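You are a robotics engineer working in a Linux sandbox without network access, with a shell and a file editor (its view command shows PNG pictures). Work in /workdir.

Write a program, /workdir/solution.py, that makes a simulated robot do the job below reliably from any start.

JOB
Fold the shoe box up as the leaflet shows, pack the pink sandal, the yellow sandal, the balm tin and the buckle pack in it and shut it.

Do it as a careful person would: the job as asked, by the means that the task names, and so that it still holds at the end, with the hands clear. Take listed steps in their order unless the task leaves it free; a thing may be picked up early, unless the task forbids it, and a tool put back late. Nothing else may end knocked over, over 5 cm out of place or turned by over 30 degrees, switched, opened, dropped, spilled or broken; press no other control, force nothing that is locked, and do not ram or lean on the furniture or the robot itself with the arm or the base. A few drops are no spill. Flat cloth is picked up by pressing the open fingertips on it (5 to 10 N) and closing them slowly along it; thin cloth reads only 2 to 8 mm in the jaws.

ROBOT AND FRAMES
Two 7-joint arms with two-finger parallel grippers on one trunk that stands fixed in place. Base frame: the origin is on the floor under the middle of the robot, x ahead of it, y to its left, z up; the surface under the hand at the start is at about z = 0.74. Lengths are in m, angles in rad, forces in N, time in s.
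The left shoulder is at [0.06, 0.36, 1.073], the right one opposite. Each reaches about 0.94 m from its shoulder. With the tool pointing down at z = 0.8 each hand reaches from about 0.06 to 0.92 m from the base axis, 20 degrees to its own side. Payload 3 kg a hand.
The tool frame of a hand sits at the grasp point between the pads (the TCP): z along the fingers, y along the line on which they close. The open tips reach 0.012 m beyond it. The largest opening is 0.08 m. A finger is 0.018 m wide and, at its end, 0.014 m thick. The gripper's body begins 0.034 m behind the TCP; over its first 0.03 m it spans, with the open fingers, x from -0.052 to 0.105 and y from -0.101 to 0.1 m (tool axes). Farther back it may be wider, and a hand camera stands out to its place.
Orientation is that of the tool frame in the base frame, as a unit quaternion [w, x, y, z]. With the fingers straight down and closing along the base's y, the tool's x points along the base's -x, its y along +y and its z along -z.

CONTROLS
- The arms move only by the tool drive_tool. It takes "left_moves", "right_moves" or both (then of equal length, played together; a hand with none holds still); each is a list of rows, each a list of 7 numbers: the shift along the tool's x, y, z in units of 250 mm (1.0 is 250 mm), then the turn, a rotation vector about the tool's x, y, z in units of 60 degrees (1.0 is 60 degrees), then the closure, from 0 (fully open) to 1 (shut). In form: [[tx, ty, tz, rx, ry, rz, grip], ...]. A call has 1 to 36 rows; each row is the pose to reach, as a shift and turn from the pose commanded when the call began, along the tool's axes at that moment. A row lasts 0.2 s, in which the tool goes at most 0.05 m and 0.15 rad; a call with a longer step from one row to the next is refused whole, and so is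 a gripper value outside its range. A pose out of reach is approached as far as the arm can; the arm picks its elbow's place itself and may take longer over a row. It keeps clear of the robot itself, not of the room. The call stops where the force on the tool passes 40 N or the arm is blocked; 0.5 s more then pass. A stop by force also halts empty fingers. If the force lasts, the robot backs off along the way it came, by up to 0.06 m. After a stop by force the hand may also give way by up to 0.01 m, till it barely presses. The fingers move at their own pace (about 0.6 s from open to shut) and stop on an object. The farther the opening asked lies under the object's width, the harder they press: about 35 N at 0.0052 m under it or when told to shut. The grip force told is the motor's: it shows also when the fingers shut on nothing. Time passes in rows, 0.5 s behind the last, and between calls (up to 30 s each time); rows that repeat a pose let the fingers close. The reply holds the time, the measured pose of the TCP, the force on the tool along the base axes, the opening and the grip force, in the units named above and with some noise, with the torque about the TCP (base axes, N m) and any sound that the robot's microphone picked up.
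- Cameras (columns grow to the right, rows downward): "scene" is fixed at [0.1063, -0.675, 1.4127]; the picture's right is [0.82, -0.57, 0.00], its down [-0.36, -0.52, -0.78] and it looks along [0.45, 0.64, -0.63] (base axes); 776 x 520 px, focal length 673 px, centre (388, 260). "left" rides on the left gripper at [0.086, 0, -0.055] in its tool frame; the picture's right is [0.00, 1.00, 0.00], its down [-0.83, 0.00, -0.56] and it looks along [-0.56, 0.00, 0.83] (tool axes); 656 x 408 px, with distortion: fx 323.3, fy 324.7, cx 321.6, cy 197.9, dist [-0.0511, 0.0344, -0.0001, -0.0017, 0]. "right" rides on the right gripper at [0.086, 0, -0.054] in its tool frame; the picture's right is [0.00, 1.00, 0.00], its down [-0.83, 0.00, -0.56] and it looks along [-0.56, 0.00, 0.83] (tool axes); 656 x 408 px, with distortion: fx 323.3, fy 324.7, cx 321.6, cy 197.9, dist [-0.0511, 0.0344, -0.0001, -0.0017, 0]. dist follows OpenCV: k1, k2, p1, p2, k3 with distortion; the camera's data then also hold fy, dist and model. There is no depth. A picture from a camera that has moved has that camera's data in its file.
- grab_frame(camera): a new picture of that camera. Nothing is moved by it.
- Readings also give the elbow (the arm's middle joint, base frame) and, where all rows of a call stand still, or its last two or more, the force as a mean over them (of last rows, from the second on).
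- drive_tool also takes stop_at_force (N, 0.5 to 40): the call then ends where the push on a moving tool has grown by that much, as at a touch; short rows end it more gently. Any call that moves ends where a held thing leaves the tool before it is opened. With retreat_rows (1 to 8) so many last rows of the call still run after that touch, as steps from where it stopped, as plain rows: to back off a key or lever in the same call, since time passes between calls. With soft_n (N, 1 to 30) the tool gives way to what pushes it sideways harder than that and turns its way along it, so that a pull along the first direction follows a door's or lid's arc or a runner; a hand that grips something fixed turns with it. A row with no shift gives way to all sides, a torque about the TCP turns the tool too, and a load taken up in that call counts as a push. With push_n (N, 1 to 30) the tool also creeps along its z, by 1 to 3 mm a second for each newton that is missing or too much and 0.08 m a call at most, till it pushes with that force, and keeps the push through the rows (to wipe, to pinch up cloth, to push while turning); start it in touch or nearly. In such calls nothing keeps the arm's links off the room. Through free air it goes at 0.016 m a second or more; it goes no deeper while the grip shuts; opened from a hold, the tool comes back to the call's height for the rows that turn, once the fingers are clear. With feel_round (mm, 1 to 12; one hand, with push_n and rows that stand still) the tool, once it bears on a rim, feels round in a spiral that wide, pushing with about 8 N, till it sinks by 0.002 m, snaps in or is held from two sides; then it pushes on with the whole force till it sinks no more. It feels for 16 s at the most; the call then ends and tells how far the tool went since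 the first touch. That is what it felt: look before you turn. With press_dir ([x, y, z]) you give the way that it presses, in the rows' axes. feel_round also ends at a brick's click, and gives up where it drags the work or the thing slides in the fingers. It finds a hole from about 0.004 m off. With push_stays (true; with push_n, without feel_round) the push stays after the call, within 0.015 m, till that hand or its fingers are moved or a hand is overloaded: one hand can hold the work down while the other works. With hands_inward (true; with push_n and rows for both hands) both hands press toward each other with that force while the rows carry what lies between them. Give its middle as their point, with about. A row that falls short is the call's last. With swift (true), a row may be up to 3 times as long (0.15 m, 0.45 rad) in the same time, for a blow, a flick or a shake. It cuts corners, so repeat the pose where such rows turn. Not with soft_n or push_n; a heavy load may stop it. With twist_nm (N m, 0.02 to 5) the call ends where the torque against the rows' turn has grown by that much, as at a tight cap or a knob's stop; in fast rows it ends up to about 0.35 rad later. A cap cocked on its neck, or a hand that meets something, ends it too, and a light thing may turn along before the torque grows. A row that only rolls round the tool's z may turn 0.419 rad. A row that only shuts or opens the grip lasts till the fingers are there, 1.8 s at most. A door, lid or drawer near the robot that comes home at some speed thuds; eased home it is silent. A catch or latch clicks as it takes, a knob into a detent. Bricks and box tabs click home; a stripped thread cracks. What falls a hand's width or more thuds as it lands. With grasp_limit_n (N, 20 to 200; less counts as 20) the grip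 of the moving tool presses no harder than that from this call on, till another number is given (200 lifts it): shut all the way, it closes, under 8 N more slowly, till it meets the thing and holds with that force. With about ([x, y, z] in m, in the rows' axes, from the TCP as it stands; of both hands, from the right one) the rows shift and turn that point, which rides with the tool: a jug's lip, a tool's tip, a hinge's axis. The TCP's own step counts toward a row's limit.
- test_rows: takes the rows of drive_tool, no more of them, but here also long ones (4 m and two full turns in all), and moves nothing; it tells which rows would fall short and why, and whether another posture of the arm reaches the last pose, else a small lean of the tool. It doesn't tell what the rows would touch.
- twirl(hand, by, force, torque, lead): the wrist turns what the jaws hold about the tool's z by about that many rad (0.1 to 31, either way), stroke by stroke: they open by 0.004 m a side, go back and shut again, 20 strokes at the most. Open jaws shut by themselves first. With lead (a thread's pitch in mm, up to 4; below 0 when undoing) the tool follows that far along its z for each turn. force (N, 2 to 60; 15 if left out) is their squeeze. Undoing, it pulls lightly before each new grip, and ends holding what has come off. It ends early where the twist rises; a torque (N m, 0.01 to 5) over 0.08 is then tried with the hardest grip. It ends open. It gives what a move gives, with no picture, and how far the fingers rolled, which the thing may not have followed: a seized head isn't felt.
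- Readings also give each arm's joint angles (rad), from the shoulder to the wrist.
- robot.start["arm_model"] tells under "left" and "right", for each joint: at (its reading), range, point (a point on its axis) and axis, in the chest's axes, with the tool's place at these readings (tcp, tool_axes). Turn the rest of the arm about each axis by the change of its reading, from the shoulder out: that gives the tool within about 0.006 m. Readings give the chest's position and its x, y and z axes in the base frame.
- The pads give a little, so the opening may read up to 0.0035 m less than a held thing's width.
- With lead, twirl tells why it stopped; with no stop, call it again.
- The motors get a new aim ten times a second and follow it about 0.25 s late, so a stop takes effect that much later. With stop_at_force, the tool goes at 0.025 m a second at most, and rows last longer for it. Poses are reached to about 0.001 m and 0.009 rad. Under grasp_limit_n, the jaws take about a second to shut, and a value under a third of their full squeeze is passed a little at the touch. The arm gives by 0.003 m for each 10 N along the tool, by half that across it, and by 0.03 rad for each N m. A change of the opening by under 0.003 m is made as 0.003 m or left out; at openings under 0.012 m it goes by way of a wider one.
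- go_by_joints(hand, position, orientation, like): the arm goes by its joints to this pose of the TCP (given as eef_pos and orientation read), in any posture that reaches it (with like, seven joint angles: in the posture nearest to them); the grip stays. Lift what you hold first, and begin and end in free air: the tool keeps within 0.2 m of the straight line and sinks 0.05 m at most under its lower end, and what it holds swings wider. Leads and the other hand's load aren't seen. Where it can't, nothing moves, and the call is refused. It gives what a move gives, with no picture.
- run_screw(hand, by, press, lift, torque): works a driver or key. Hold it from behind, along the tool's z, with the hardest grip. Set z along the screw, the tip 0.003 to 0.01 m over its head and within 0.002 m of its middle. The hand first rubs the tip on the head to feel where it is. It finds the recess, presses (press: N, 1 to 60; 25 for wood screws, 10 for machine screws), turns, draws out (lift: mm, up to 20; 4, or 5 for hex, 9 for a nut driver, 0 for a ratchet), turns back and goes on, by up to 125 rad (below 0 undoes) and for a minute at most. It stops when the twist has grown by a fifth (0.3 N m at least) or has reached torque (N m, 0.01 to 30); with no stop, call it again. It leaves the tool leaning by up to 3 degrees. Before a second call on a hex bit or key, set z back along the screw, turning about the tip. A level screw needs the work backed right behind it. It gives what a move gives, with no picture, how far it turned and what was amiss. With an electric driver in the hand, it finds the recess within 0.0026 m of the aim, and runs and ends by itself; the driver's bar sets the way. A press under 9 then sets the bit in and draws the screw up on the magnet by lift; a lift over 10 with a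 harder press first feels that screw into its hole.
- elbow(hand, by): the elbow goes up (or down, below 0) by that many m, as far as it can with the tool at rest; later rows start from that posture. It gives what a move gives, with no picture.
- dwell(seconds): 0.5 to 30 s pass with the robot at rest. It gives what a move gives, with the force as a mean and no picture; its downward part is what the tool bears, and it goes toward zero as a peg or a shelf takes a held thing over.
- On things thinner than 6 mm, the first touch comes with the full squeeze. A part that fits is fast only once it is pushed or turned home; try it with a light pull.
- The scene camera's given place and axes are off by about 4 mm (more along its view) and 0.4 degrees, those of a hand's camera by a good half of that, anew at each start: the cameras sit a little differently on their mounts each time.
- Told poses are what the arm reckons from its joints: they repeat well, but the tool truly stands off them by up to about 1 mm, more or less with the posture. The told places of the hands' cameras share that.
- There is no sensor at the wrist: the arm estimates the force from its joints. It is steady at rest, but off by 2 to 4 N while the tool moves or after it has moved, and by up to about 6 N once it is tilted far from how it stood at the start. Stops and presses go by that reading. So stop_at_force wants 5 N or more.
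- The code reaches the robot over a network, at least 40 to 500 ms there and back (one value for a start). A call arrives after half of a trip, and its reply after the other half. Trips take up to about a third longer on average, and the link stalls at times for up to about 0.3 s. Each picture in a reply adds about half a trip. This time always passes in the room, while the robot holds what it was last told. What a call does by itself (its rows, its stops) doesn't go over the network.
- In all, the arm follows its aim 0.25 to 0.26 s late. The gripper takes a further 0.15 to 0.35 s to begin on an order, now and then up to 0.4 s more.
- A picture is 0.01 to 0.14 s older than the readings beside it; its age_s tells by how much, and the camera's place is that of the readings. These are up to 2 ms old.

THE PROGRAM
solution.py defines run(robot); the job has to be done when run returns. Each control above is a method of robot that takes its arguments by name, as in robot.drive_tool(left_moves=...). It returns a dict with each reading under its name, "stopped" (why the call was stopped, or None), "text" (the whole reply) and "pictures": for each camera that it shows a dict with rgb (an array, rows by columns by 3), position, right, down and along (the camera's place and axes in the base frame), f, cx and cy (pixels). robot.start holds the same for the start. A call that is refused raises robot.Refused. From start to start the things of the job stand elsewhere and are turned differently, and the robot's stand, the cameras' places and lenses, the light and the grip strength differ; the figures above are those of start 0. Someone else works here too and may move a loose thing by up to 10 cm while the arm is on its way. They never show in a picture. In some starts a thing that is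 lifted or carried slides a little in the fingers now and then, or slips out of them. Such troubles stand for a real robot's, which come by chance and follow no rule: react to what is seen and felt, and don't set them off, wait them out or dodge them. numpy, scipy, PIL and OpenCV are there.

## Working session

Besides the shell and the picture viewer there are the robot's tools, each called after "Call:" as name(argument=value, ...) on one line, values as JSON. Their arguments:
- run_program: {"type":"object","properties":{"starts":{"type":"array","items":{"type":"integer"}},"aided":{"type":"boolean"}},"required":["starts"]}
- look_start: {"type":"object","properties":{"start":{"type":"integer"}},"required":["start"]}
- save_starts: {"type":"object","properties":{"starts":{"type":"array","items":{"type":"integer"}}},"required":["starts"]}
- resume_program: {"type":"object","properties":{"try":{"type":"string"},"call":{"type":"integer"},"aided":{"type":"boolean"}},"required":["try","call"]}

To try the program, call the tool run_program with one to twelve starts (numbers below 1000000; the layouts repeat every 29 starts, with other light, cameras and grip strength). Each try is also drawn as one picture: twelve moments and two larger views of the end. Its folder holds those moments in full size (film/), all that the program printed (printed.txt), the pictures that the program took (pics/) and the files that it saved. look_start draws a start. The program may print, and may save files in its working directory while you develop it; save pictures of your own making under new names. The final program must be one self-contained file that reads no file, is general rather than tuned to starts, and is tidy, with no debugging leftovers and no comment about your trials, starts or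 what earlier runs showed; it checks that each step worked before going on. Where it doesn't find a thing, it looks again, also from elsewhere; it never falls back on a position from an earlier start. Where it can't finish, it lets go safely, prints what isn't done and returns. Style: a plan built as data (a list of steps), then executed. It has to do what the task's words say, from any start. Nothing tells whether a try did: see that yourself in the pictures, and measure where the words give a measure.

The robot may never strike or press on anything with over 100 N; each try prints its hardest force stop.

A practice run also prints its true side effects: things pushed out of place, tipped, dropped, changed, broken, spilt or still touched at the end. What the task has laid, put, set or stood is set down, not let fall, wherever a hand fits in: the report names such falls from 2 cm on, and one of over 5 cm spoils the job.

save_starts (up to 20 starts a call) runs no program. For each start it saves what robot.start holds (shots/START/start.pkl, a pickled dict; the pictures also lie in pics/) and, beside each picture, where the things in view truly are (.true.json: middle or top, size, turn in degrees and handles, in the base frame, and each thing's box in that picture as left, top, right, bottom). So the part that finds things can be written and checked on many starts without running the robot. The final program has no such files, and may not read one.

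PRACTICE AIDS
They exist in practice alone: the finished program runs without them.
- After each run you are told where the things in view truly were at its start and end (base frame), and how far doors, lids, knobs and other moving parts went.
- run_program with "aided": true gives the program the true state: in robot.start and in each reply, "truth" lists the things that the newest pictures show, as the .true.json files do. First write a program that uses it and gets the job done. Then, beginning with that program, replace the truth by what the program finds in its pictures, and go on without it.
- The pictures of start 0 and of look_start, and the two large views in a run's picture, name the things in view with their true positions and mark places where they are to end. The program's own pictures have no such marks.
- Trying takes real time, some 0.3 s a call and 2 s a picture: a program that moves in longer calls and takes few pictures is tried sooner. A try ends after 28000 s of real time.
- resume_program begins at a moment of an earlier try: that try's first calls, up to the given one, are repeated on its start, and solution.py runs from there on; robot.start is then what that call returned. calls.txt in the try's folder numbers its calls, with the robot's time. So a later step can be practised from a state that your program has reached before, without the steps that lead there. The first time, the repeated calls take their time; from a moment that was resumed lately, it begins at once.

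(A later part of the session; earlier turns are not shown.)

Call:
run_program(starts=[5,15,26,0,21,12,1,2,4,6], aided=true)

```text
start 5: the program ran to its end; ended at 1158 s after 531 calls; force stops 0; side effects: none; picture: runs/088_start5/film.png
truly, at the start (base frame, m): shoe box middle [0.437, 0.092, 0.741], turned 151.0 degrees; pink sandal middle [0.351, 0.378, 0.76], turned 91.0 degrees; shoe box inside top [0.436, 0.09, 0.743], turned 151.0 degrees; yellow sandal middle [0.302, -0.383, 0.76], turned 53.0 degrees; balm tin middle [0.429, 0.372, 0.75], turned 76.0 degrees; buckle pack middle [0.476, -0.248, 0.751], turned -82.0 degrees; box leaflet middle [0.771, -0.071, 0.873], turned -98.0 degrees; shoe box left back ear middle [0.501, -0.064, 0.741], turned to 0.0 degrees (shut 90.0, open 0.0); shoe box inner wall middle [0.514, 0.234, 0.741], turned to -0.0 degrees (shut 90.0, open 0.0); shoe box left lid wing middle [0.442, -0.151, 0.741], turned to 0.0 degrees (shut 90.0, open 0.0); shoe box wall top middle [0.501, 0.21, 0.741], turned to -0.0 degrees (shut 90.0, open 0.0); shoe box left side middle [0.552, 0.029, 0.741], turned to 0.0 degrees (shut 90.0, open 0.0); shoe box front wall middle [0.488, 0.185, 0.741], turned to -0.0 degrees (shut 90.0, open 0.0); shoe box left front ear middle [0.603, 0.123, 0.741], turned to -0.0 degrees (shut 90.0, open 0.0); shoe box right front ear middle [0.373, 0.249, 0.741], turned to -0.0 degrees (shut 90.0, open 0.0); shoe box back wall middle [0.386, -0.001, 0.741], turned to -0.0 degrees (shut 90.0, open 0.0)
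truly, at the end (base frame, m): shoe box wall top middle [0.494, 0.154, 0.791], turned to 79.7 degrees (shut 90.0, open 0.0); shoe box front wall middle [0.494, 0.157, 0.766], turned to 89.5 degrees (shut 90.0, open 0.0); shoe box inner wall middle [0.493, 0.15, 0.768], turned to 99.3 degrees (shut 90.0, open 0.0); shoe box lid middle [0.484, 0.069, 0.787], turned to 94.8 degrees (shut 90.0, open 0.0); shoe box left lid wing middle [0.583, 0.06, 0.768], turned to 98.7 degrees (shut 90.0, open 0.0); shoe box right lid wing middle [0.385, 0.083, 0.768], turned to 97.0 degrees (shut 90.0, open 0.0); shoe box left side middle [0.59, 0.064, 0.766], turned to 91.4 degrees (shut 90.0, open 0.0); shoe box right side middle [0.38, 0.088, 0.766], turned to 91.5 degrees (shut 90.0, open 0.0); shoe box back wall middle [0.475, -0.006, 0.766], turned to 87.6 degrees (shut 90.0, open 0.0); box leaflet middle [0.771, -0.071, 0.873], turned -98.0 degrees; lock pin middle [0.439, -0.565, 0.774], turned -90.0 degrees; lock pin middle [0.485, -0.565, 0.774], turned -90.0 degrees; pouring bush middle [0.393, -0.565, 0.779], turned -90.0 degrees; guide pin middle [0.527, -0.565, 0.782], turned -90.0 degrees; guide pin middle [0.567, -0.565, 0.782], turned -90.0 degrees
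truly, parts that move: shoe box left back ear turns from 90 (shut) to 0 (open) degrees: 0 at the start, -53.1 to 149.4 on the way, 89.5 at the end; shoe box inner wall turns from 90 (shut) to 0 (open) degrees: -0 at the start, -0 to 109.6 on the way, 99.3 at the end; shoe box left lid wing turns from 90 (shut) to 0 (open) degrees: 0 at the start, 0 to 166.1 on the way, 98.7 at the end; shoe box wall top turns from 90 (shut) to 0 (open) degrees: -0 at the start, -0.1 to 96.7 on the way, 79.7 at the end; shoe box left side turns from 90 (shut) to 0 (open) degrees: 0 at the start, 0 to 154.8 on the way, 91.4 at the end; shoe box front wall turns from 90 (shut) to 0 (open) degrees: -0 at the start, -0 to 90.5 on the way, 89.5 at the end; shoe box left front ear turns from 90 (shut) to 0 (open) degrees: -0 at the start, -52.7 to 142.7 on the way, 89.6 at the end; shoe box right front ear turns from 90 (shut) to 0 (open) degrees: -0 at the start, -68.6 to 139.4 on the way, 89.6 at the end
END in step 26, 0 troubles, 1340s real

start 15: the program ran to its end; ended at 1025 s after 529 calls; force stops 1, the hardest at 40 N; side effects: none; picture: runs/088_start15/film.png
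truly, at the start (base frame, m): shoe box middle [0.431, 0.125, 0.741], turned -149.0 degrees; pink sandal middle [0.334, 0.388, 0.76], turned 12.0 degrees; shoe box inside top [0.432, 0.124, 0.743], turned -149.0 degrees; yellow sandal middle [0.358, -0.315, 0.76], turned -106.0 degrees; balm tin middle [0.576, 0.348, 0.75], turned 38.0 degrees; buckle pack middle [0.565, -0.357, 0.751], turned -54.0 degrees; shoe box left front ear middle [0.488, 0.285, 0.741], turned to -0.0 degrees (shut 90.0, open 0.0); shoe box left side middle [0.543, 0.193, 0.741], turned to 0.0 degrees (shut 90.0, open 0.0); shoe box lid flap middle [0.589, -0.135, 0.741], turned to 0.0 degrees (shut 90.0, open 0.0); box leaflet middle [0.79, 0.112, 0.873], turned -84.0 degrees; shoe box left back ear middle [0.598, 0.103, 0.741], turned to 0.0 degrees (shut 90.0, open 0.0); shoe box lid middle [0.539, -0.052, 0.741], turned to 0.0 degrees (shut 90.0, open 0.0); shoe box front wall middle [0.376, 0.216, 0.741], turned to -0.0 degrees (shut 90.0, open 0.0); shoe box wall top middle [0.362, 0.24, 0.741], turned to -0.0 degrees (shut 90.0, open 0.0); shoe box inner wall middle [0.347, 0.263, 0.741], turned to -0.0 degrees (shut 90.0, open 0.0); shoe box right lid wing middle [0.437, -0.118, 0.741], turned to 0.0 degrees (shut 90.0, open 0.0)
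truly, at the end (base frame, m): shoe box middle [0.475, 0.08, 0.741], turned 176.0 degrees; shoe box inside top [0.475, 0.078, 0.743], turned 176.0 degrees; shoe box wall top middle [0.48, 0.159, 0.791], turned to 80.7 degrees (shut 90.0, open 0.0); shoe box front wall middle [0.48, 0.162, 0.766], turned to 89.5 degrees (shut 90.0, open 0.0); shoe box inner wall middle [0.48, 0.155, 0.768], turned to 98.3 degrees (shut 90.0, open 0.0); shoe box lid flap middle [0.48, 0.15, 0.766], turned to 85.7 degrees (shut 90.0, open 0.0); shoe box lid middle [0.474, 0.073, 0.788], turned to 94.1 degrees (shut 90.0, open 0.0); shoe box left lid wing middle [0.574, 0.069, 0.769], turned to 98.2 degrees (shut 90.0, open 0.0); shoe box right lid wing middle [0.376, 0.082, 0.77], turned to 99.1 degrees (shut 90.0, open 0.0); shoe box left side middle [0.581, 0.073, 0.766], turned to 89.9 degrees (shut 90.0, open 0.0); shoe box right side middle [0.369, 0.087, 0.766], turned to 91.5 degrees (shut 90.0, open 0.0); shoe box back wall middle [0.469, -0.002, 0.766], turned to 87.6 degrees (shut 90.0, open 0.0); box leaflet middle [0.79, 0.112, 0.873], turned -84.0 degrees; lock pin middle [0.439, -0.565, 0.774], turned -90.0 degrees; lock pin middle [0.485, -0.565, 0.774], turned -90.0 degrees; guide pin middle [0.527, -0.565, 0.782], turned -90.0 degrees
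truly, parts that move: shoe box left front ear turns from 90 (shut) to 0 (open) degrees: -0 at the start, -42.6 to 143.5 on the way, 89.6 at the end; shoe box left side turns from 90 (shut) to 0 (open) degrees: 0 at the start, 0 to 152 on the way, 89.9 at the end; shoe box lid flap turns from 90 (shut) to 0 (open) degrees: 0 at the start, 0 to 106.9 on the way, 85.7 at the end; shoe box left back ear turns from 90 (shut) to 0 (open) degrees: 0 at the start, -43 to 149.9 on the way, 89.4 at the end; shoe box lid turns from 90 (shut) to 0 (open) degrees: 0 at the start, -0.4 to 94.1 on the way, 94.1 at the end; shoe box front wall turns from 90 (shut) to 0 (open) degrees: -0 at the start, -0 to 90.5 on the way, 89.5 at the end; shoe box wall top turns from 90 (shut) to 0 (open) degrees: -0 at the start, -0.1 to 97.6 on the way, 80.7 at the end; shoe box inner wall turns from 90 (shut) to 0 (open) degrees: -0 at the start, -0 to 110 on the way, 98.3 at the end
END in step 26, 1 troubles, 1228s real

start 26: the program ran to its end; ended at 983 s after 491 calls; force stops 3, the hardest at 40 N; side effects: none; picture: runs/088_start26/film.png
truly, at the start (base frame, m): shoe box middle [0.516, -0.081, 0.741], turned 153.0 degrees; pink sandal middle [0.754, 0.349, 0.76], turned -157.0 degrees; shoe box inside top [0.516, -0.082, 0.743], turned 153.0 degrees; yellow sandal middle [0.561, -0.476, 0.76], turned -147.0 degrees; balm tin middle [0.721, 0.181, 0.75], turned -39.0 degrees; buckle pack middle [0.648, -0.329, 0.751], turned -112.0 degrees; shoe box inner wall middle [0.589, 0.064, 0.741], turned to -0.0 degrees (shut 90.0, open 0.0); shoe box wall top middle [0.577, 0.039, 0.741], turned to -0.0 degrees (shut 90.0, open 0.0); shoe box front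 wall middle [0.564, 0.014, 0.741], turned to -0.0 degrees (shut 90.0, open 0.0); shoe box right front ear middle [0.448, 0.074, 0.741], turned to -0.0 degrees (shut 90.0, open 0.0); shoe box lid middle [0.423, -0.266, 0.741], turned to -0.0 degrees (shut 90.0, open 0.0); shoe box back wall middle [0.469, -0.176, 0.741], turned to -0.0 degrees (shut 90.0, open 0.0); shoe box left lid wing middle [0.53, -0.323, 0.741], turned to 0.0 degrees (shut 90.0, open 0.0); shoe box lid flap middle [0.38, -0.352, 0.741], turned to 0.0 degrees (shut 90.0, open 0.0); shoe box left back ear middle [0.586, -0.234, 0.741], turned to 0.0 degrees (shut 90.0, open 0.0); shoe box right lid wing middle [0.314, -0.214, 0.741], turned to 0.0 degrees (shut 90.0, open 0.0)
truly, at the end (base frame, m): shoe box middle [0.535, 0.087, 0.742], turned -177.0 degrees; pink sandal middle [0.754, 0.349, 0.76], turned -157.0 degrees; shoe box inside top [0.535, 0.085, 0.743], turned -177.0 degrees; balm tin middle [0.76, 0.207, 0.75], turned -9.0 degrees; shoe box inner wall middle [0.526, 0.247, 0.756], turned to -1.4 degrees (shut 90.0, open 0.0); shoe box lid middle [0.547, -0.12, 0.741], turned to 0.0 degrees (shut 90.0, open 0.0); shoe box wall top middle [0.527, 0.22, 0.75], turned to 5.5 degrees (shut 90.0, open 0.0); shoe box lid flap middle [0.553, -0.216, 0.742], turned to 0.1 degrees (shut 90.0, open 0.0); shoe box front wall middle [0.529, 0.193, 0.745], turned to 8.5 degrees (shut 90.0, open 0.0); shoe box right front ear middle [0.445, 0.178, 0.767], turned to 53.5 degrees (shut 90.0, open 0.0); shoe box left lid wing middle [0.668, -0.116, 0.742], turned to 0.1 degrees (shut 90.0, open 0.0); shoe box right lid wing middle [0.427, -0.13, 0.742], turned to 0.1 degrees (shut 90.0, open 0.0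); shoe box back wall middle [0.541, -0.019, 0.742], turned to -0.1 degrees (shut 90.0, open 0.0); shoe box left front ear middle [0.607, 0.173, 0.765], turned to 82.3 degrees (shut 90.0, open 0.0); shoe box left back ear middle [0.618, 0.012, 0.765], turned to 87.4 degrees (shut 90.0, open 0.0); shoe box right back ear middle [0.459, 0.004, 0.768], turned to 88.9 degrees (shut 90.0, open 0.0)
truly, parts that move: shoe box inner wall turns from 90 (shut) to 0 (open) degrees: -0 at the start, -2.5 to 7.4 on the way, -1.4 at the end; shoe box wall top turns from 90 (shut) to 0 (open) degrees: -0 at the start, -0.1 to 18 on the way, 5.5 at the end; shoe box front wall turns from 90 (shut) to 0 (open) degrees: -0 at the start, -0.7 to 76.9 on the way, 8.5 at the end; shoe box right front ear turns from 90 (shut) to 0 (open) degrees: -0 at the start, -68.1 to 94 on the way, 53.5 at the end; shoe box lid turns from 90 (shut) to 0 (open) degrees: -0 at the start, -0.1 to 0.3 on the way, 0 at the end; shoe box back wall turns from 90 (shut) to 0 (open) degrees: -0 at the start, -0.1 to 2.1 on the way, -0.1 at the end; shoe box left lid wing turns from 90 (shut) to 0 (open) degrees: 0 at the start, 0 to 0.1 on the way, 0.1 at the end; shoe box lid flap turns from 90 (shut) to 0 (open) degrees: 0 at the start, 0 to 0.1 on the way, 0.1 at the end
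FAILED in step 12, 6 troubles, 1048s real

start 0: the program ran to its end; ended at 1233 s after 599 calls; force stops 0; side effects: none; picture: runs/088_start0/film.png
truly, at the start (base frame, m): shoe box middle [0.447, 0.064, 0.741], turned 169.0 degrees; pink sandal middle [0.397, 0.386, 0.76], turned -42.0 degrees; shoe box inside top [0.446, 0.062, 0.743], turned 169.0 degrees; yellow sandal middle [0.722, -0.261, 0.76], turned -149.0 degrees; balm tin middle [0.563, 0.371, 0.75], turned 171.0 degrees; buckle pack middle [0.401, -0.319, 0.751], turned -111.0 degrees; shoe box left lid wing middle [0.523, -0.166, 0.741], turned to 0.0 degrees (shut 90.0, open 0.0); shoe box left back ear middle [0.554, -0.065, 0.741], turned to 0.0 degrees (shut 90.0, open 0.0); box leaflet middle [0.723, 0.062, 0.873], turned -89.0 degrees; shoe box inner wall middle [0.479, 0.222, 0.741], turned to -0.0 degrees (shut 90.0, open 0.0); shoe box wall top middle [0.473, 0.196, 0.741], turned to -0.0 degrees (shut 90.0, open 0.0); shoe box front wall middle [0.468, 0.168, 0.741], turned to -0.0 degrees (shut 90.0, open 0.0); shoe box left side middle [0.575, 0.038, 0.741], turned to 0.0 degrees (shut 90.0, open 0.0); shoe box left front ear middle [0.596, 0.143, 0.741], turned to -0.0 degrees (shut 90.0, open 0.0); shoe box right front ear middle [0.34, 0.196, 0.741], turned to -0.0 degrees (shut 90.0, open 0.0); shoe box lid middle [0.406, -0.139, 0.741], turned to 0.0 degrees (shut 90.0, open 0.0)
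truly, at the end (base frame, m): shoe box wall top middle [0.43, 0.162, 0.791], turned to 81.0 degrees (shut 90.0, open 0.0); shoe box front wall middle [0.43, 0.165, 0.766], turned to 89.5 degrees (shut 90.0, open 0.0); shoe box inner wall middle [0.43, 0.158, 0.768], turned to 98.0 degrees (shut 90.0, open 0.0); shoe box lid flap middle [0.43, 0.154, 0.769], turned to 86.6 degrees (shut 90.0, open 0.0); shoe box lid middle [0.43, 0.076, 0.79], turned to 93.1 degrees (shut 90.0, open 0.0); shoe box left lid wing middle [0.529, 0.078, 0.771], turned to 98.3 degrees (shut 90.0, open 0.0); shoe box right lid wing middle [0.331, 0.08, 0.771], turned to 98.5 degrees (shut 90.0, open 0.0); shoe box left side middle [0.536, 0.083, 0.766], turned to 91.5 degrees (shut 90.0, open 0.0); shoe box right side middle [0.324, 0.084, 0.766], turned to 91.5 degrees (shut 90.0, open 0.0); shoe box back wall middle [0.429, 0.001, 0.766], turned to 87.5 degrees (shut 90.0, open 0.0); box leaflet middle [0.723, 0.062, 0.873], turned -89.0 degrees; guide pin middle [0.527, -0.515, 0.782], turned -90.0 degrees; guide pin middle [0.567, -0.515, 0.782], turned -90.0 degrees
truly, parts that move: shoe box left lid wing turns from 90 (shut) to 0 (open) degrees: 0 at the start, 0 to 165.2 on the way, 98.3 at the end; shoe box left back ear turns from 90 (shut) to 0 (open) degrees: 0 at the start, -64.3 to 151.2 on the way, 89.5 at the end; shoe box inner wall turns from 90 (shut) to 0 (open) degrees: -0 at the start, -0 to 109.8 on the way, 98 at the end; shoe box wall top turns from 90 (shut) to 0 (open) degrees: -0 at the start, -0.1 to 96.7 on the way, 81 at the end; shoe box front wall turns from 90 (shut) to 0 (open) degrees: -0 at the start, -0 to 90.5 on the way, 89.5 at the end; shoe box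 left side turns from 90 (shut) to 0 (open) degrees: 0 at the start, 0 to 158 on the way, 91.5 at the end; shoe box left front ear turns from 90 (shut) to 0 (open) degrees: -0 at the start, -64 to 139.6 on the way, 89.6 at the end; shoe box right front ear turns from 90 (shut) to 0 (open) degrees: -0 at the start, -68.1 to 141.4 on the way, 89.6 at the end
END in step 26, 0 troubles, 1387s real

start 21: the program ran to its end; ended at 1225 s after 626 calls; force stops 0; side effects: none; picture: runs/088_start21/film.png
truly, at the start (base frame, m): shoe box middle [0.343, 0.026, 0.741], turned -176.0 degrees; pink sandal middle [0.406, 0.333, 0.76], turned 70.0 degrees; shoe box inside top [0.343, 0.024, 0.743], turned -176.0 degrees; yellow sandal middle [0.489, -0.4, 0.76], turned 79.0 degrees; balm tin middle [0.612, 0.285, 0.75], turned -44.0 degrees; buckle pack middle [0.389, -0.369, 0.751], turned 1.0 degrees; shoe box left lid wing middle [0.478, -0.176, 0.741], turned to 0.0 degrees (shut 90.0, open 0.0); shoe box left back ear middle [0.481, -0.07, 0.741], turned to 0.0 degrees (shut 90.0, open 0.0); box leaflet middle [0.683, -0.011, 0.873], turned -101.0 degrees; shoe box lid flap middle [0.364, -0.277, 0.741], turned to 0.0 degrees (shut 90.0, open 0.0); shoe box lid middle [0.357, -0.181, 0.741], turned to 0.0 degrees (shut 90.0, open 0.0); shoe box left front ear middle [0.467, 0.142, 0.741], turned to -0.0 degrees (shut 90.0, open 0.0); shoe box back wall middle [0.351, -0.08, 0.741], turned to -0.0 degrees (shut 90.0, open 0.0); shoe box left side middle [0.474, 0.035, 0.741], turned to 0.0 degrees (shut 90.0, open 0.0); shoe box right lid wing middle [0.237, -0.192, 0.741], turned to 0.0 degrees (shut 90.0, open 0.0); guide pin middle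 [0.517, -0.565, 0.782], turned -90.0 degrees
truly, at the end (base frame, m): shoe box wall top middle [0.399, 0.178, 0.791], turned to 80.5 degrees (shut 90.0, open 0.0); shoe box front wall middle [0.399, 0.181, 0.766], turned to 89.5 degrees (shut 90.0, open 0.0); shoe box inner wall middle [0.398, 0.174, 0.768], turned to 98.6 degrees (shut 90.0, open 0.0); shoe box lid middle [0.389, 0.093, 0.787], turned to 94.8 degrees (shut 90.0, open 0.0); shoe box left lid wing middle [0.487, 0.084, 0.768], turned to 98.8 degrees (shut 90.0, open 0.0); shoe box right lid wing middle [0.291, 0.107, 0.768], turned to 98.8 degrees (shut 90.0, open 0.0); shoe box left side middle [0.495, 0.088, 0.766], turned to 91.4 degrees (shut 90.0, open 0.0); shoe box right side middle [0.284, 0.113, 0.766], turned to 91.5 degrees (shut 90.0, open 0.0); shoe box back wall middle [0.38, 0.018, 0.766], turned to 87.6 degrees (shut 90.0, open 0.0); box leaflet middle [0.683, -0.011, 0.873], turned -101.0 degrees; lock pin middle [0.389, -0.565, 0.774], turned -90.0 degrees; pouring bush middle [0.343, -0.565, 0.779], turned -90.0 degrees; lock pin middle [0.435, -0.565, 0.774], turned -90.0 degrees; air vent middle [0.303, -0.565, 0.776], turned -90.0 degrees; air vent middle [0.269, -0.565, 0.776], turned -90.0 degrees
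truly, parts that move: shoe box left lid wing turns from 90 (shut) to 0 (open) degrees: 0 at the start, 0 to 166 on the way, 98.8 at the end; shoe box left back ear turns from 90 (shut) to 0 (open) degrees: 0 at the start, -55.8 to 151 on the way, 89.5 at the end; shoe box lid flap turns from 90 (shut) to 0 (open) degrees: 0 at the start, 0 to 102.5 on the way, 84.8 at the end; shoe box lid turns from 90 (shut) to 0 (open) degrees: 0 at the start, -0.4 to 94.8 on the way, 94.8 at the end; shoe box left front ear turns from 90 (shut) to 0 (open) degrees: -0 at the start, -55.4 to 139.7 on the way, 89.6 at the end; shoe box back wall turns from 90 (shut) to 0 (open) degrees: -0 at the start, -7.8 to 90.6 on the way, 87.6 at the end; shoe box left side turns from 90 (shut) to 0 (open) degrees: 0 at the start, 0 to 155.6 on the way, 91.4 at the end; shoe box right lid wing turns from 90 (shut) to 0 (open) degrees: 0 at the start, 0 to 166.2 on the way, 98.8 at the end
END in step 26, 2 troubles, 1363s real

start 12: the program ran to its end; ended at 1198 s after 618 calls; force stops 2, the hardest at 40 N; side effects: none; picture: runs/088_start12/film.png
truly, at the start (base frame, m): shoe box middle [0.494, 0.05, 0.741], turned 174.0 degrees; pink sandal middle [0.487, 0.39, 0.76], turned -45.0 degrees; shoe box inside top [0.494, 0.048, 0.743], turned 174.0 degrees; yellow sandal middle [0.35, -0.331, 0.76], turned -2.0 degrees; balm tin middle [0.364, 0.364, 0.75], turned -43.0 degrees; buckle pack middle [0.523, -0.348, 0.751], turned 74.0 degrees; shoe box inner wall middle [0.512, 0.21, 0.741], turned to -0.0 degrees (shut 90.0, open 0.0); shoe box left lid wing middle [0.591, -0.173, 0.741], turned to 0.0 degrees (shut 90.0, open 0.0); shoe box wall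 top middle [0.509, 0.183, 0.741], turned to -0.0 degrees (shut 90.0, open 0.0); shoe box lid flap middle [0.46, -0.252, 0.741], turned to 0.0 degrees (shut 90.0, open 0.0); shoe box front wall middle [0.506, 0.155, 0.741], turned to -0.0 degrees (shut 90.0, open 0.0); shoe box lid middle [0.471, -0.156, 0.741], turned to 0.0 degrees (shut 90.0, open 0.0); shoe box right front ear middle [0.376, 0.171, 0.741], turned to -0.0 degrees (shut 90.0, open 0.0); shoe box left back ear middle [0.612, -0.07, 0.741], turned to 0.0 degrees (shut 90.0, open 0.0); shoe box left front ear middle [0.636, 0.142, 0.741], turned to -0.0 degrees (shut 90.0, open 0.0); shoe box back wall middle [0.482, -0.056, 0.741], turned to -0.0 degrees (shut 90.0, open 0.0)
truly, at the end (base frame, m): shoe box wall top middle [0.457, 0.16, 0.791], turned to 80.8 degrees (shut 90.0, open 0.0); shoe box front wall middle [0.456, 0.163, 0.766], turned to 89.5 degrees (shut 90.0, open 0.0); shoe box inner wall middle [0.457, 0.156, 0.768], turned to 98.3 degrees (shut 90.0, open 0.0); shoe box lid flap middle [0.457, 0.152, 0.766], turned to 85.7 degrees (shut 90.0, open 0.0); shoe box lid middle [0.46, 0.074, 0.788], turned to 94.0 degrees (shut 90.0, open 0.0); shoe box right lid wing middle [0.36, 0.073, 0.769], turned to 97.1 degrees (shut 90.0, open 0.0); shoe box left lid wing middle [0.559, 0.081, 0.769], turned to 97.8 degrees (shut 90.0, open 0.0); shoe box right side middle [0.354, 0.077, 0.766], turned to 91.5 degrees (shut 90.0, open 0.0); shoe box left side middle [0.566, 0.086, 0.766], turned to 91.4 degrees (shut 90.0, open 0.0); shoe box back wall middle [0.463, -0.001, 0.766], turned to 87.6 degrees (shut 90.0, open 0.0); lock pin middle [0.485, -0.515, 0.774], turned -90.0 degrees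; lock pin middle [0.439, -0.515, 0.774], turned -90.0 degrees; guide pin middle [0.527, -0.515, 0.782], turned -90.0 degrees; pouring bush middle [0.393, -0.515, 0.779], turned -90.0 degrees; guide pin middle [0.567, -0.515, 0.782], turned -90.0 degrees; air vent middle [0.353, -0.515, 0.776], turned -90.0 degrees
truly, parts that move: shoe box inner wall turns from 90 (shut) to 0 (open) degrees: -0 at the start, -0 to 109.8 on the way, 98.3 at the end; shoe box left lid wing turns from 90 (shut) to 0 (open) degrees: 0 at the start, 0 to 164 on the way, 97.8 at the end; shoe box wall top turns from 90 (shut) to 0 (open) degrees: -0 at the start, -0.1 to 96.9 on the way, 80.8 at the end; shoe box lid flap turns from 90 (shut) to 0 (open) degrees: 0 at the start, 0 to 111.6 on the way, 85.7 at the end; shoe box front wall turns from 90 (shut) to 0 (open) degrees: -0 at the start, -0 to 90.5 on the way, 89.5 at the end; shoe box lid turns from 90 (shut) to 0 (open) degrees: 0 at the start, -0.5 to 94 on the way, 94 at the end; shoe box right front ear turns from 90 (shut) to 0 (open) degrees: -0 at the start, -70 to 139.8 on the way, 89.6 at the end; shoe box left back ear turns from 90 (shut) to 0 (open) degrees: 0 at the start, -57.7 to 151 on the way, 89.5 at the end
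END in step 26, 1 troubles, 1388s real

start 1: the program ran to its end; ended at 1163 s after 548 calls; force stops 2, the hardest at 40 N; side effects: none; picture: runs/088_start1/film.png
truly, at the start (base frame, m): shoe box middle [0.512, -0.037, 0.741], turned -174.0 degrees; pink sandal middle [0.478, 0.281, 0.76], turned -18.0 degrees; shoe box inside top [0.512, -0.038, 0.743], turned -174.0 degrees; yellow sandal middle [0.479, -0.457, 0.76], turned 86.0 degrees; balm tin middle [0.698, 0.233, 0.75], turned 132.0 degrees; buckle pack middle [0.725, -0.339, 0.751], turned 82.0 degrees; shoe box lid middle [0.532, -0.243, 0.741], turned to 0.0 degrees (shut 90.0, open 0.0); shoe box right lid wing middle [0.412, -0.258, 0.741], turned to 0.0 degrees (shut 90.0, open 0.0); shoe box back wall middle [0.522, -0.143, 0.741], turned to -0.0 degrees (shut 90.0, open 0.0); shoe box lid flap middle [0.542, -0.339, 0.741], turned to 0.0 degrees (shut 90.0, open 0.0); shoe box right back ear middle [0.392, -0.155, 0.741], turned to 0.0 degrees (shut 90.0, open 0.0); shoe box left lid wing middle [0.653, -0.234, 0.741], turned to 0.0 degrees (shut 90.0, open 0.0); shoe box inner wall middle [0.496, 0.124, 0.741], turned to -0.0 degrees (shut 90.0, open 0.0); shoe box left back ear middle [0.653, -0.129, 0.741], turned to 0.0 degrees (shut 90.0, open 0.0); shoe box wall top middle [0.499, 0.097, 0.741], turned to -0.0 degrees (shut 90.0, open 0.0); shoe box left front ear middle [0.632, 0.083, 0.741], turned to -0.0 degrees (shut 90.0, open 0.0)
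truly, at the end (base frame, m): shoe box middle [0.508, 0.075, 0.741], turned 179.0 degrees; shoe box wall top middle [0.51, 0.154, 0.791], turned to 79.8 degrees (shut 90.0, open 0.0); shoe box lid flap middle [0.51, 0.145, 0.777], turned to 89.0 degrees (shut 90.0, open 0.0); shoe box front wall middle [0.51, 0.157, 0.766], turned to 89.5 degrees (shut 90.0, open 0.0); shoe box inner wall middle [0.51, 0.15, 0.768], turned to 99.2 degrees (shut 90.0, open 0.0); shoe box lid middle [0.508, 0.068, 0.794], turned to 90.1 degrees (shut 90.0, open 0.0); shoe box right lid wing middle [0.407, 0.074, 0.775], turned to 94.0 degrees (shut 90.0, open 0.0); shoe box left lid wing middle [0.607, 0.069, 0.776], turned to 98.1 degrees (shut 90.0, open 0.0); shoe box right side middle [0.402, 0.078, 0.766], turned to 91.5 degrees (shut 90.0, open 0.0); shoe box left side middle [0.614, 0.072, 0.766], turned to 91.4 degrees (shut 90.0, open 0.0); shoe box back wall middle [0.506, -0.008, 0.766], turned to 87.2 degrees (shut 90.0, open 0.0); box leaflet middle [0.859, -0.059, 0.873], turned -94.0 degrees
truly, parts that move: shoe box lid turns from 90 (shut) to 0 (open) degrees: 0 at the start, -0.3 to 90.1 on the way, 90.1 at the end; shoe box right lid wing turns from 90 (shut) to 0 (open) degrees: 0 at the start, 0 to 163.4 on the way, 94 at the end; shoe box back wall turns from 90 (shut) to 0 (open) degrees: -0 at the start, -9.2 to 90.6 on the way, 87.2 at the end; shoe box lid flap turns from 90 (shut) to 0 (open) degrees: 0 at the start, 0 to 106.5 on the way, 89 at the end; shoe box right back ear turns from 90 (shut) to 0 (open) degrees: 0 at the start, -63.9 to 150.1 on the way, 89.5 at the end; shoe box left lid wing turns from 90 (shut) to 0 (open) degrees: 0 at the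 start, 0 to 164.7 on the way, 98.1 at the end; shoe box inner wall turns from 90 (shut) to 0 (open) degrees: -0 at the start, -0 to 110.4 on the way, 99.2 at the end; shoe box left back ear turns from 90 (shut) to 0 (open) degrees: 0 at the start, -62 to 150.7 on the way, 89.5 at the end
END in step 26, 0 troubles, 1352s real

start 2: the program ran to its end; ended at 1125 s after 557 calls; force stops 0; side effects: none; picture: runs/088_start2/film.png
truly, at the start (base frame, m): shoe box middle [0.572, -0.012, 0.741], turned 173.0 degrees; pink sandal middle [0.549, 0.382, 0.76], turned -152.0 degrees; shoe box inside top [0.571, -0.014, 0.743], turned 173.0 degrees; yellow sandal middle [0.466, -0.42, 0.76], turned -12.0 degrees; balm tin middle [0.464, 0.259, 0.75], turned -119.0 degrees; buckle pack middle [0.705, -0.372, 0.751], turned 122.0 degrees; shoe box lid middle [0.546, -0.218, 0.741], turned to 0.0 degrees (shut 90.0, open 0.0); shoe box lid flap middle [0.533, -0.314, 0.741], turned to 0.0 degrees (shut 90.0, open 0.0); shoe box left lid wing middle [0.665, -0.236, 0.741], turned to 0.0 degrees (shut 90.0, open 0.0); shoe box right lid wing middle [0.425, -0.206, 0.741], turned to 0.0 degrees (shut 90.0, open 0.0); shoe box back wall middle [0.558, -0.118, 0.741], turned to -0.0 degrees (shut 90.0, open 0.0); shoe box right front ear middle [0.455, 0.111, 0.741], turned to -0.0 degrees (shut 90.0, open 0.0); shoe box inner wall middle [0.592, 0.148, 0.741], turned to -0.0 degrees (shut 90.0, open 0.0); shoe box wall top middle [0.588, 0.121, 0.741], turned to -0.0 degrees (shut 90.0, open 0.0); shoe box front wall middle [0.585, 0.093, 0.741], turned to -0.0 degrees (shut 90.0, open 0.0); shoe box left back ear middle [0.688, -0.134, 0.741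], turned to 0.0 degrees (shut 90.0, open 0.0)
truly, at the end (base frame, m): shoe box wall top middle [0.552, 0.155, 0.791], turned to 80.3 degrees (shut 90.0, open 0.0); shoe box lid flap middle [0.552, 0.147, 0.777], turned to 89.0 degrees (shut 90.0, open 0.0); shoe box front wall middle [0.552, 0.159, 0.766], turned to 89.5 degrees (shut 90.0, open 0.0); shoe box inner wall middle [0.552, 0.151, 0.768], turned to 98.7 degrees (shut 90.0, open 0.0); shoe box lid middle [0.55, 0.069, 0.794], turned to 90.2 degrees (shut 90.0, open 0.0); shoe box left lid wing middle [0.649, 0.071, 0.775], turned to 98.8 degrees (shut 90.0, open 0.0); shoe box right lid wing middle [0.45, 0.076, 0.775], turned to 97.3 degrees (shut 90.0, open 0.0); shoe box left side middle [0.657, 0.074, 0.766], turned to 90.1 degrees (shut 90.0, open 0.0); shoe box right side middle [0.444, 0.079, 0.766], turned to 91.4 degrees (shut 90.0, open 0.0); shoe box back wall middle [0.548, -0.006, 0.766], turned to 87.2 degrees (shut 90.0, open 0.0); box leaflet middle [0.904, -0.103, 0.873], turned -88.0 degrees
truly, parts that move: shoe box lid turns from 90 (shut) to 0 (open) degrees: 0 at the start, -0.3 to 90.2 on the way, 90.2 at the end; shoe box lid flap turns from 90 (shut) to 0 (open) degrees: 0 at the start, 0 to 105.3 on the way, 89 at the end; shoe box left lid wing turns from 90 (shut) to 0 (open) degrees: 0 at the start, 0 to 165.8 on the way, 98.8 at the end; shoe box right lid wing turns from 90 (shut) to 0 (open) degrees: 0 at the start, 0 to 163.2 on the way, 97.3 at the end; shoe box back wall turns from 90 (shut) to 0 (open) degrees: -0 at the start, -7.5 to 90.6 on the way, 87.2 at the end; shoe box right front ear turns from 90 (shut) to 0 (open) degrees: -0 at the start, -65.6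 to 140.6 on the way, 89.6 at the end; shoe box inner wall turns from 90 (shut) to 0 (open) degrees: -0 at the start, -0 to 110.1 on the way, 98.7 at the end; shoe box wall top turns from 90 (shut) to 0 (open) degrees: -0 at the start, -0.1 to 97.7 on the way, 80.3 at the end
END in step 26, 1 troubles, 1330s real

start 4: the program ran to its end; ended at 1132 s after 580 calls; force stops 0; side effects: none; picture: runs/088_start4/film.png
truly, at the start (base frame, m): shoe box middle [0.663, -0.01, 0.741], turned 171.0 degrees; pink sandal middle [0.614, 0.337, 0.76], turned -68.0 degrees; shoe box inside top [0.663, -0.012, 0.743], turned 171.0 degrees; yellow sandal middle [0.514, -0.421, 0.76], turned 68.0 degrees; balm tin middle [0.699, 0.229, 0.75], turned -95.0 degrees; buckle pack middle [0.694, -0.425, 0.751], turned 81.0 degrees; shoe box right lid wing middle [0.509, -0.198, 0.741], turned to 0.0 degrees (shut 90.0, open 0.0); shoe box lid flap middle [0.613, -0.31, 0.741], turned to 0.0 degrees (shut 90.0, open 0.0); shoe box lid middle [0.629, -0.215, 0.741], turned to 0.0 degrees (shut 90.0, open 0.0); shoe box right back ear middle [0.516, -0.093, 0.741], turned to 0.0 degrees (shut 90.0, open 0.0); shoe box right front ear middle [0.551, 0.117, 0.741], turned to -0.0 degrees (shut 90.0, open 0.0); shoe box inner wall middle [0.689, 0.149, 0.741], turned to -0.0 degrees (shut 90.0, open 0.0); shoe box wall top middle [0.685, 0.122, 0.741], turned to -0.0 degrees (shut 90.0, open 0.0); shoe box front wall middle [0.68, 0.094, 0.741], turned to -0.0 degrees (shut 90.0, open 0.0); shoe box back wall middle [0.646, -0.115, 0.741], turned to -0.0 degrees (shut 90.0, open 0.0); shoe box right side middle [0.533, 0.011, 0.741], turned to 0.0 degrees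 (shut 90.0, open 0.0)
truly, at the end (base frame, m): shoe box wall top middle [0.648, 0.151, 0.791], turned to 81.6 degrees (shut 90.0, open 0.0); shoe box front wall middle [0.648, 0.154, 0.766], turned to 89.5 degrees (shut 90.0, open 0.0); shoe box inner wall middle [0.648, 0.147, 0.767], turned to 97.5 degrees (shut 90.0, open 0.0); shoe box lid flap middle [0.648, 0.142, 0.765], turned to 85.4 degrees (shut 90.0, open 0.0); shoe box lid middle [0.649, 0.065, 0.788], turned to 94.3 degrees (shut 90.0, open 0.0); shoe box left lid wing middle [0.748, 0.068, 0.769], turned to 97.9 degrees (shut 90.0, open 0.0); shoe box right lid wing middle [0.549, 0.068, 0.769], turned to 97.4 degrees (shut 90.0, open 0.0); shoe box left side middle [0.755, 0.072, 0.766], turned to 90.3 degrees (shut 90.0, open 0.0); shoe box right side middle [0.543, 0.072, 0.766], turned to 91.4 degrees (shut 90.0, open 0.0); shoe box back wall middle [0.649, -0.01, 0.766], turned to 87.6 degrees (shut 90.0, open 0.0); box leaflet middle [1.001, -0.012, 0.873], turned -91.0 degrees
truly, parts that move: shoe box right lid wing turns from 90 (shut) to 0 (open) degrees: 0 at the start, 0 to 163.6 on the way, 97.4 at the end; shoe box lid flap turns from 90 (shut) to 0 (open) degrees: 0 at the start, 0 to 108.3 on the way, 85.4 at the end; shoe box lid turns from 90 (shut) to 0 (open) degrees: 0 at the start, -0.4 to 94.3 on the way, 94.3 at the end; shoe box right back ear turns from 90 (shut) to 0 (open) degrees: 0 at the start, -62.8 to 149.3 on the way, 89.5 at the end; shoe box right front ear turns from 90 (shut) to 0 (open) degrees: -0 at the start, -62.4 to 143.3 on the way, 89.6 at the end; shoe box inner wall turns from 90 (shut) to 0 (open) degrees: -0 at the start, -0 to 109.9 on the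 way, 97.5 at the end; shoe box wall top turns from 90 (shut) to 0 (open) degrees: -0 at the start, -0.1 to 97.9 on the way, 81.6 at the end; shoe box front wall turns from 90 (shut) to 0 (open) degrees: -0 at the start, -0 to 90.5 on the way, 89.5 at the end
END in step 26, 1 troubles, 1367s real

start 6: the program ran to its end; ended at 1134 s after 587 calls; force stops 0; side effects: none; picture: runs/088_start6/film.png
truly, at the start (base frame, m): shoe box middle [0.52, 0.083, 0.741], turned 179.0 degrees; pink sandal middle [0.551, 0.42, 0.76], turned 135.0 degrees; shoe box inside top [0.52, 0.081, 0.743], turned 179.0 degrees; yellow sandal middle [0.431, -0.363, 0.76], turned -143.0 degrees; balm tin middle [0.694, 0.428, 0.75], turned -2.0 degrees; buckle pack middle [0.591, -0.322, 0.751], turned -34.0 degrees; shoe box inner wall middle [0.523, 0.245, 0.741], turned to -0.0 degrees (shut 90.0, open 0.0); shoe box wall top middle [0.522, 0.217, 0.741], turned to -0.0 degrees (shut 90.0, open 0.0); shoe box lid flap middle [0.514, -0.221, 0.741], turned to 0.0 degrees (shut 90.0, open 0.0); shoe box front wall middle [0.522, 0.189, 0.741], turned to -0.0 degrees (shut 90.0, open 0.0); shoe box left lid wing middle [0.637, -0.13, 0.741], turned to 0.0 degrees (shut 90.0, open 0.0); shoe box lid middle [0.516, -0.124, 0.741], turned to 0.0 degrees (shut 90.0, open 0.0); shoe box left front ear middle [0.653, 0.188, 0.741], turned to -0.0 degrees (shut 90.0, open 0.0); shoe box right front ear middle [0.391, 0.193, 0.741], turned to -0.0 degrees (shut 90.0, open 0.0); shoe box left back ear middle [0.649, -0.025, 0.741], turned to 0.0 degrees (shut 90.0, open 0.0); shoe box back wall middle [0.518, -0.023, 0.741], turned to -0.0 degrees (shut 90.0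, open 0.0)
truly, at the end (base frame, m): shoe box wall top middle [0.521, 0.153, 0.791], turned to 81.3 degrees (shut 90.0, open 0.0); shoe box front wall middle [0.52, 0.157, 0.766], turned to 89.5 degrees (shut 90.0, open 0.0); shoe box inner wall middle [0.521, 0.15, 0.767], turned to 97.8 degrees (shut 90.0, open 0.0); shoe box lid middle [0.533, 0.069, 0.787], turned to 94.8 degrees (shut 90.0, open 0.0); shoe box left lid wing middle [0.631, 0.085, 0.768], turned to 98.4 degrees (shut 90.0, open 0.0); shoe box right lid wing middle [0.434, 0.057, 0.768], turned to 96.9 degrees (shut 90.0, open 0.0); shoe box left side middle [0.637, 0.091, 0.766], turned to 91.2 degrees (shut 90.0, open 0.0); shoe box right side middle [0.427, 0.061, 0.766], turned to 91.4 degrees (shut 90.0, open 0.0); shoe box back wall middle [0.544, -0.006, 0.766], turned to 87.6 degrees (shut 90.0, open 0.0); box leaflet middle [0.827, 0.122, 0.873], turned -84.0 degrees; lock pin middle [0.585, -0.565, 0.774], turned -90.0 degrees; lock pin middle [0.539, -0.565, 0.774], turned -90.0 degrees; guide pin middle [0.627, -0.565, 0.782], turned -90.0 degrees; pouring bush middle [0.493, -0.565, 0.779], turned -90.0 degrees; guide pin middle [0.667, -0.565, 0.782], turned -90.0 degrees
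truly, parts that move: shoe box inner wall turns from 90 (shut) to 0 (open) degrees: -0 at the start, -0 to 109.6 on the way, 97.8 at the end; shoe box wall top turns from 90 (shut) to 0 (open) degrees: -0 at the start, -0.1 to 98.4 on the way, 81.3 at the end; shoe box lid flap turns from 90 (shut) to 0 (open) degrees: 0 at the start, 0 to 106.9 on the way, 84.9 at the end; shoe box front wall turns from 90 (shut) to 0 (open) degrees: -0 at the start, -0 to 90.5 on the way, 89.5 at the end; shoe box left lid wing turns from 90 (shut) to 0 (open) degrees: 0 at the start, 0 to 165.6 on the way, 98.4 at the end; shoe box lid turns from 90 (shut) to 0 (open) degrees: 0 at the start, -0.2 to 94.8 on the way, 94.8 at the end; shoe box left front ear turns from 90 (shut) to 0 (open) degrees: -0 at the start, -51.4 to 143.1 on the way, 89.6 at the end; shoe box right front ear turns from 90 (shut) to 0 (open) degrees: -0 at the start, -68.3 to 142.9 on the way, 89.6 at the end
END in step 26, 1 troubles, 1327s real
```

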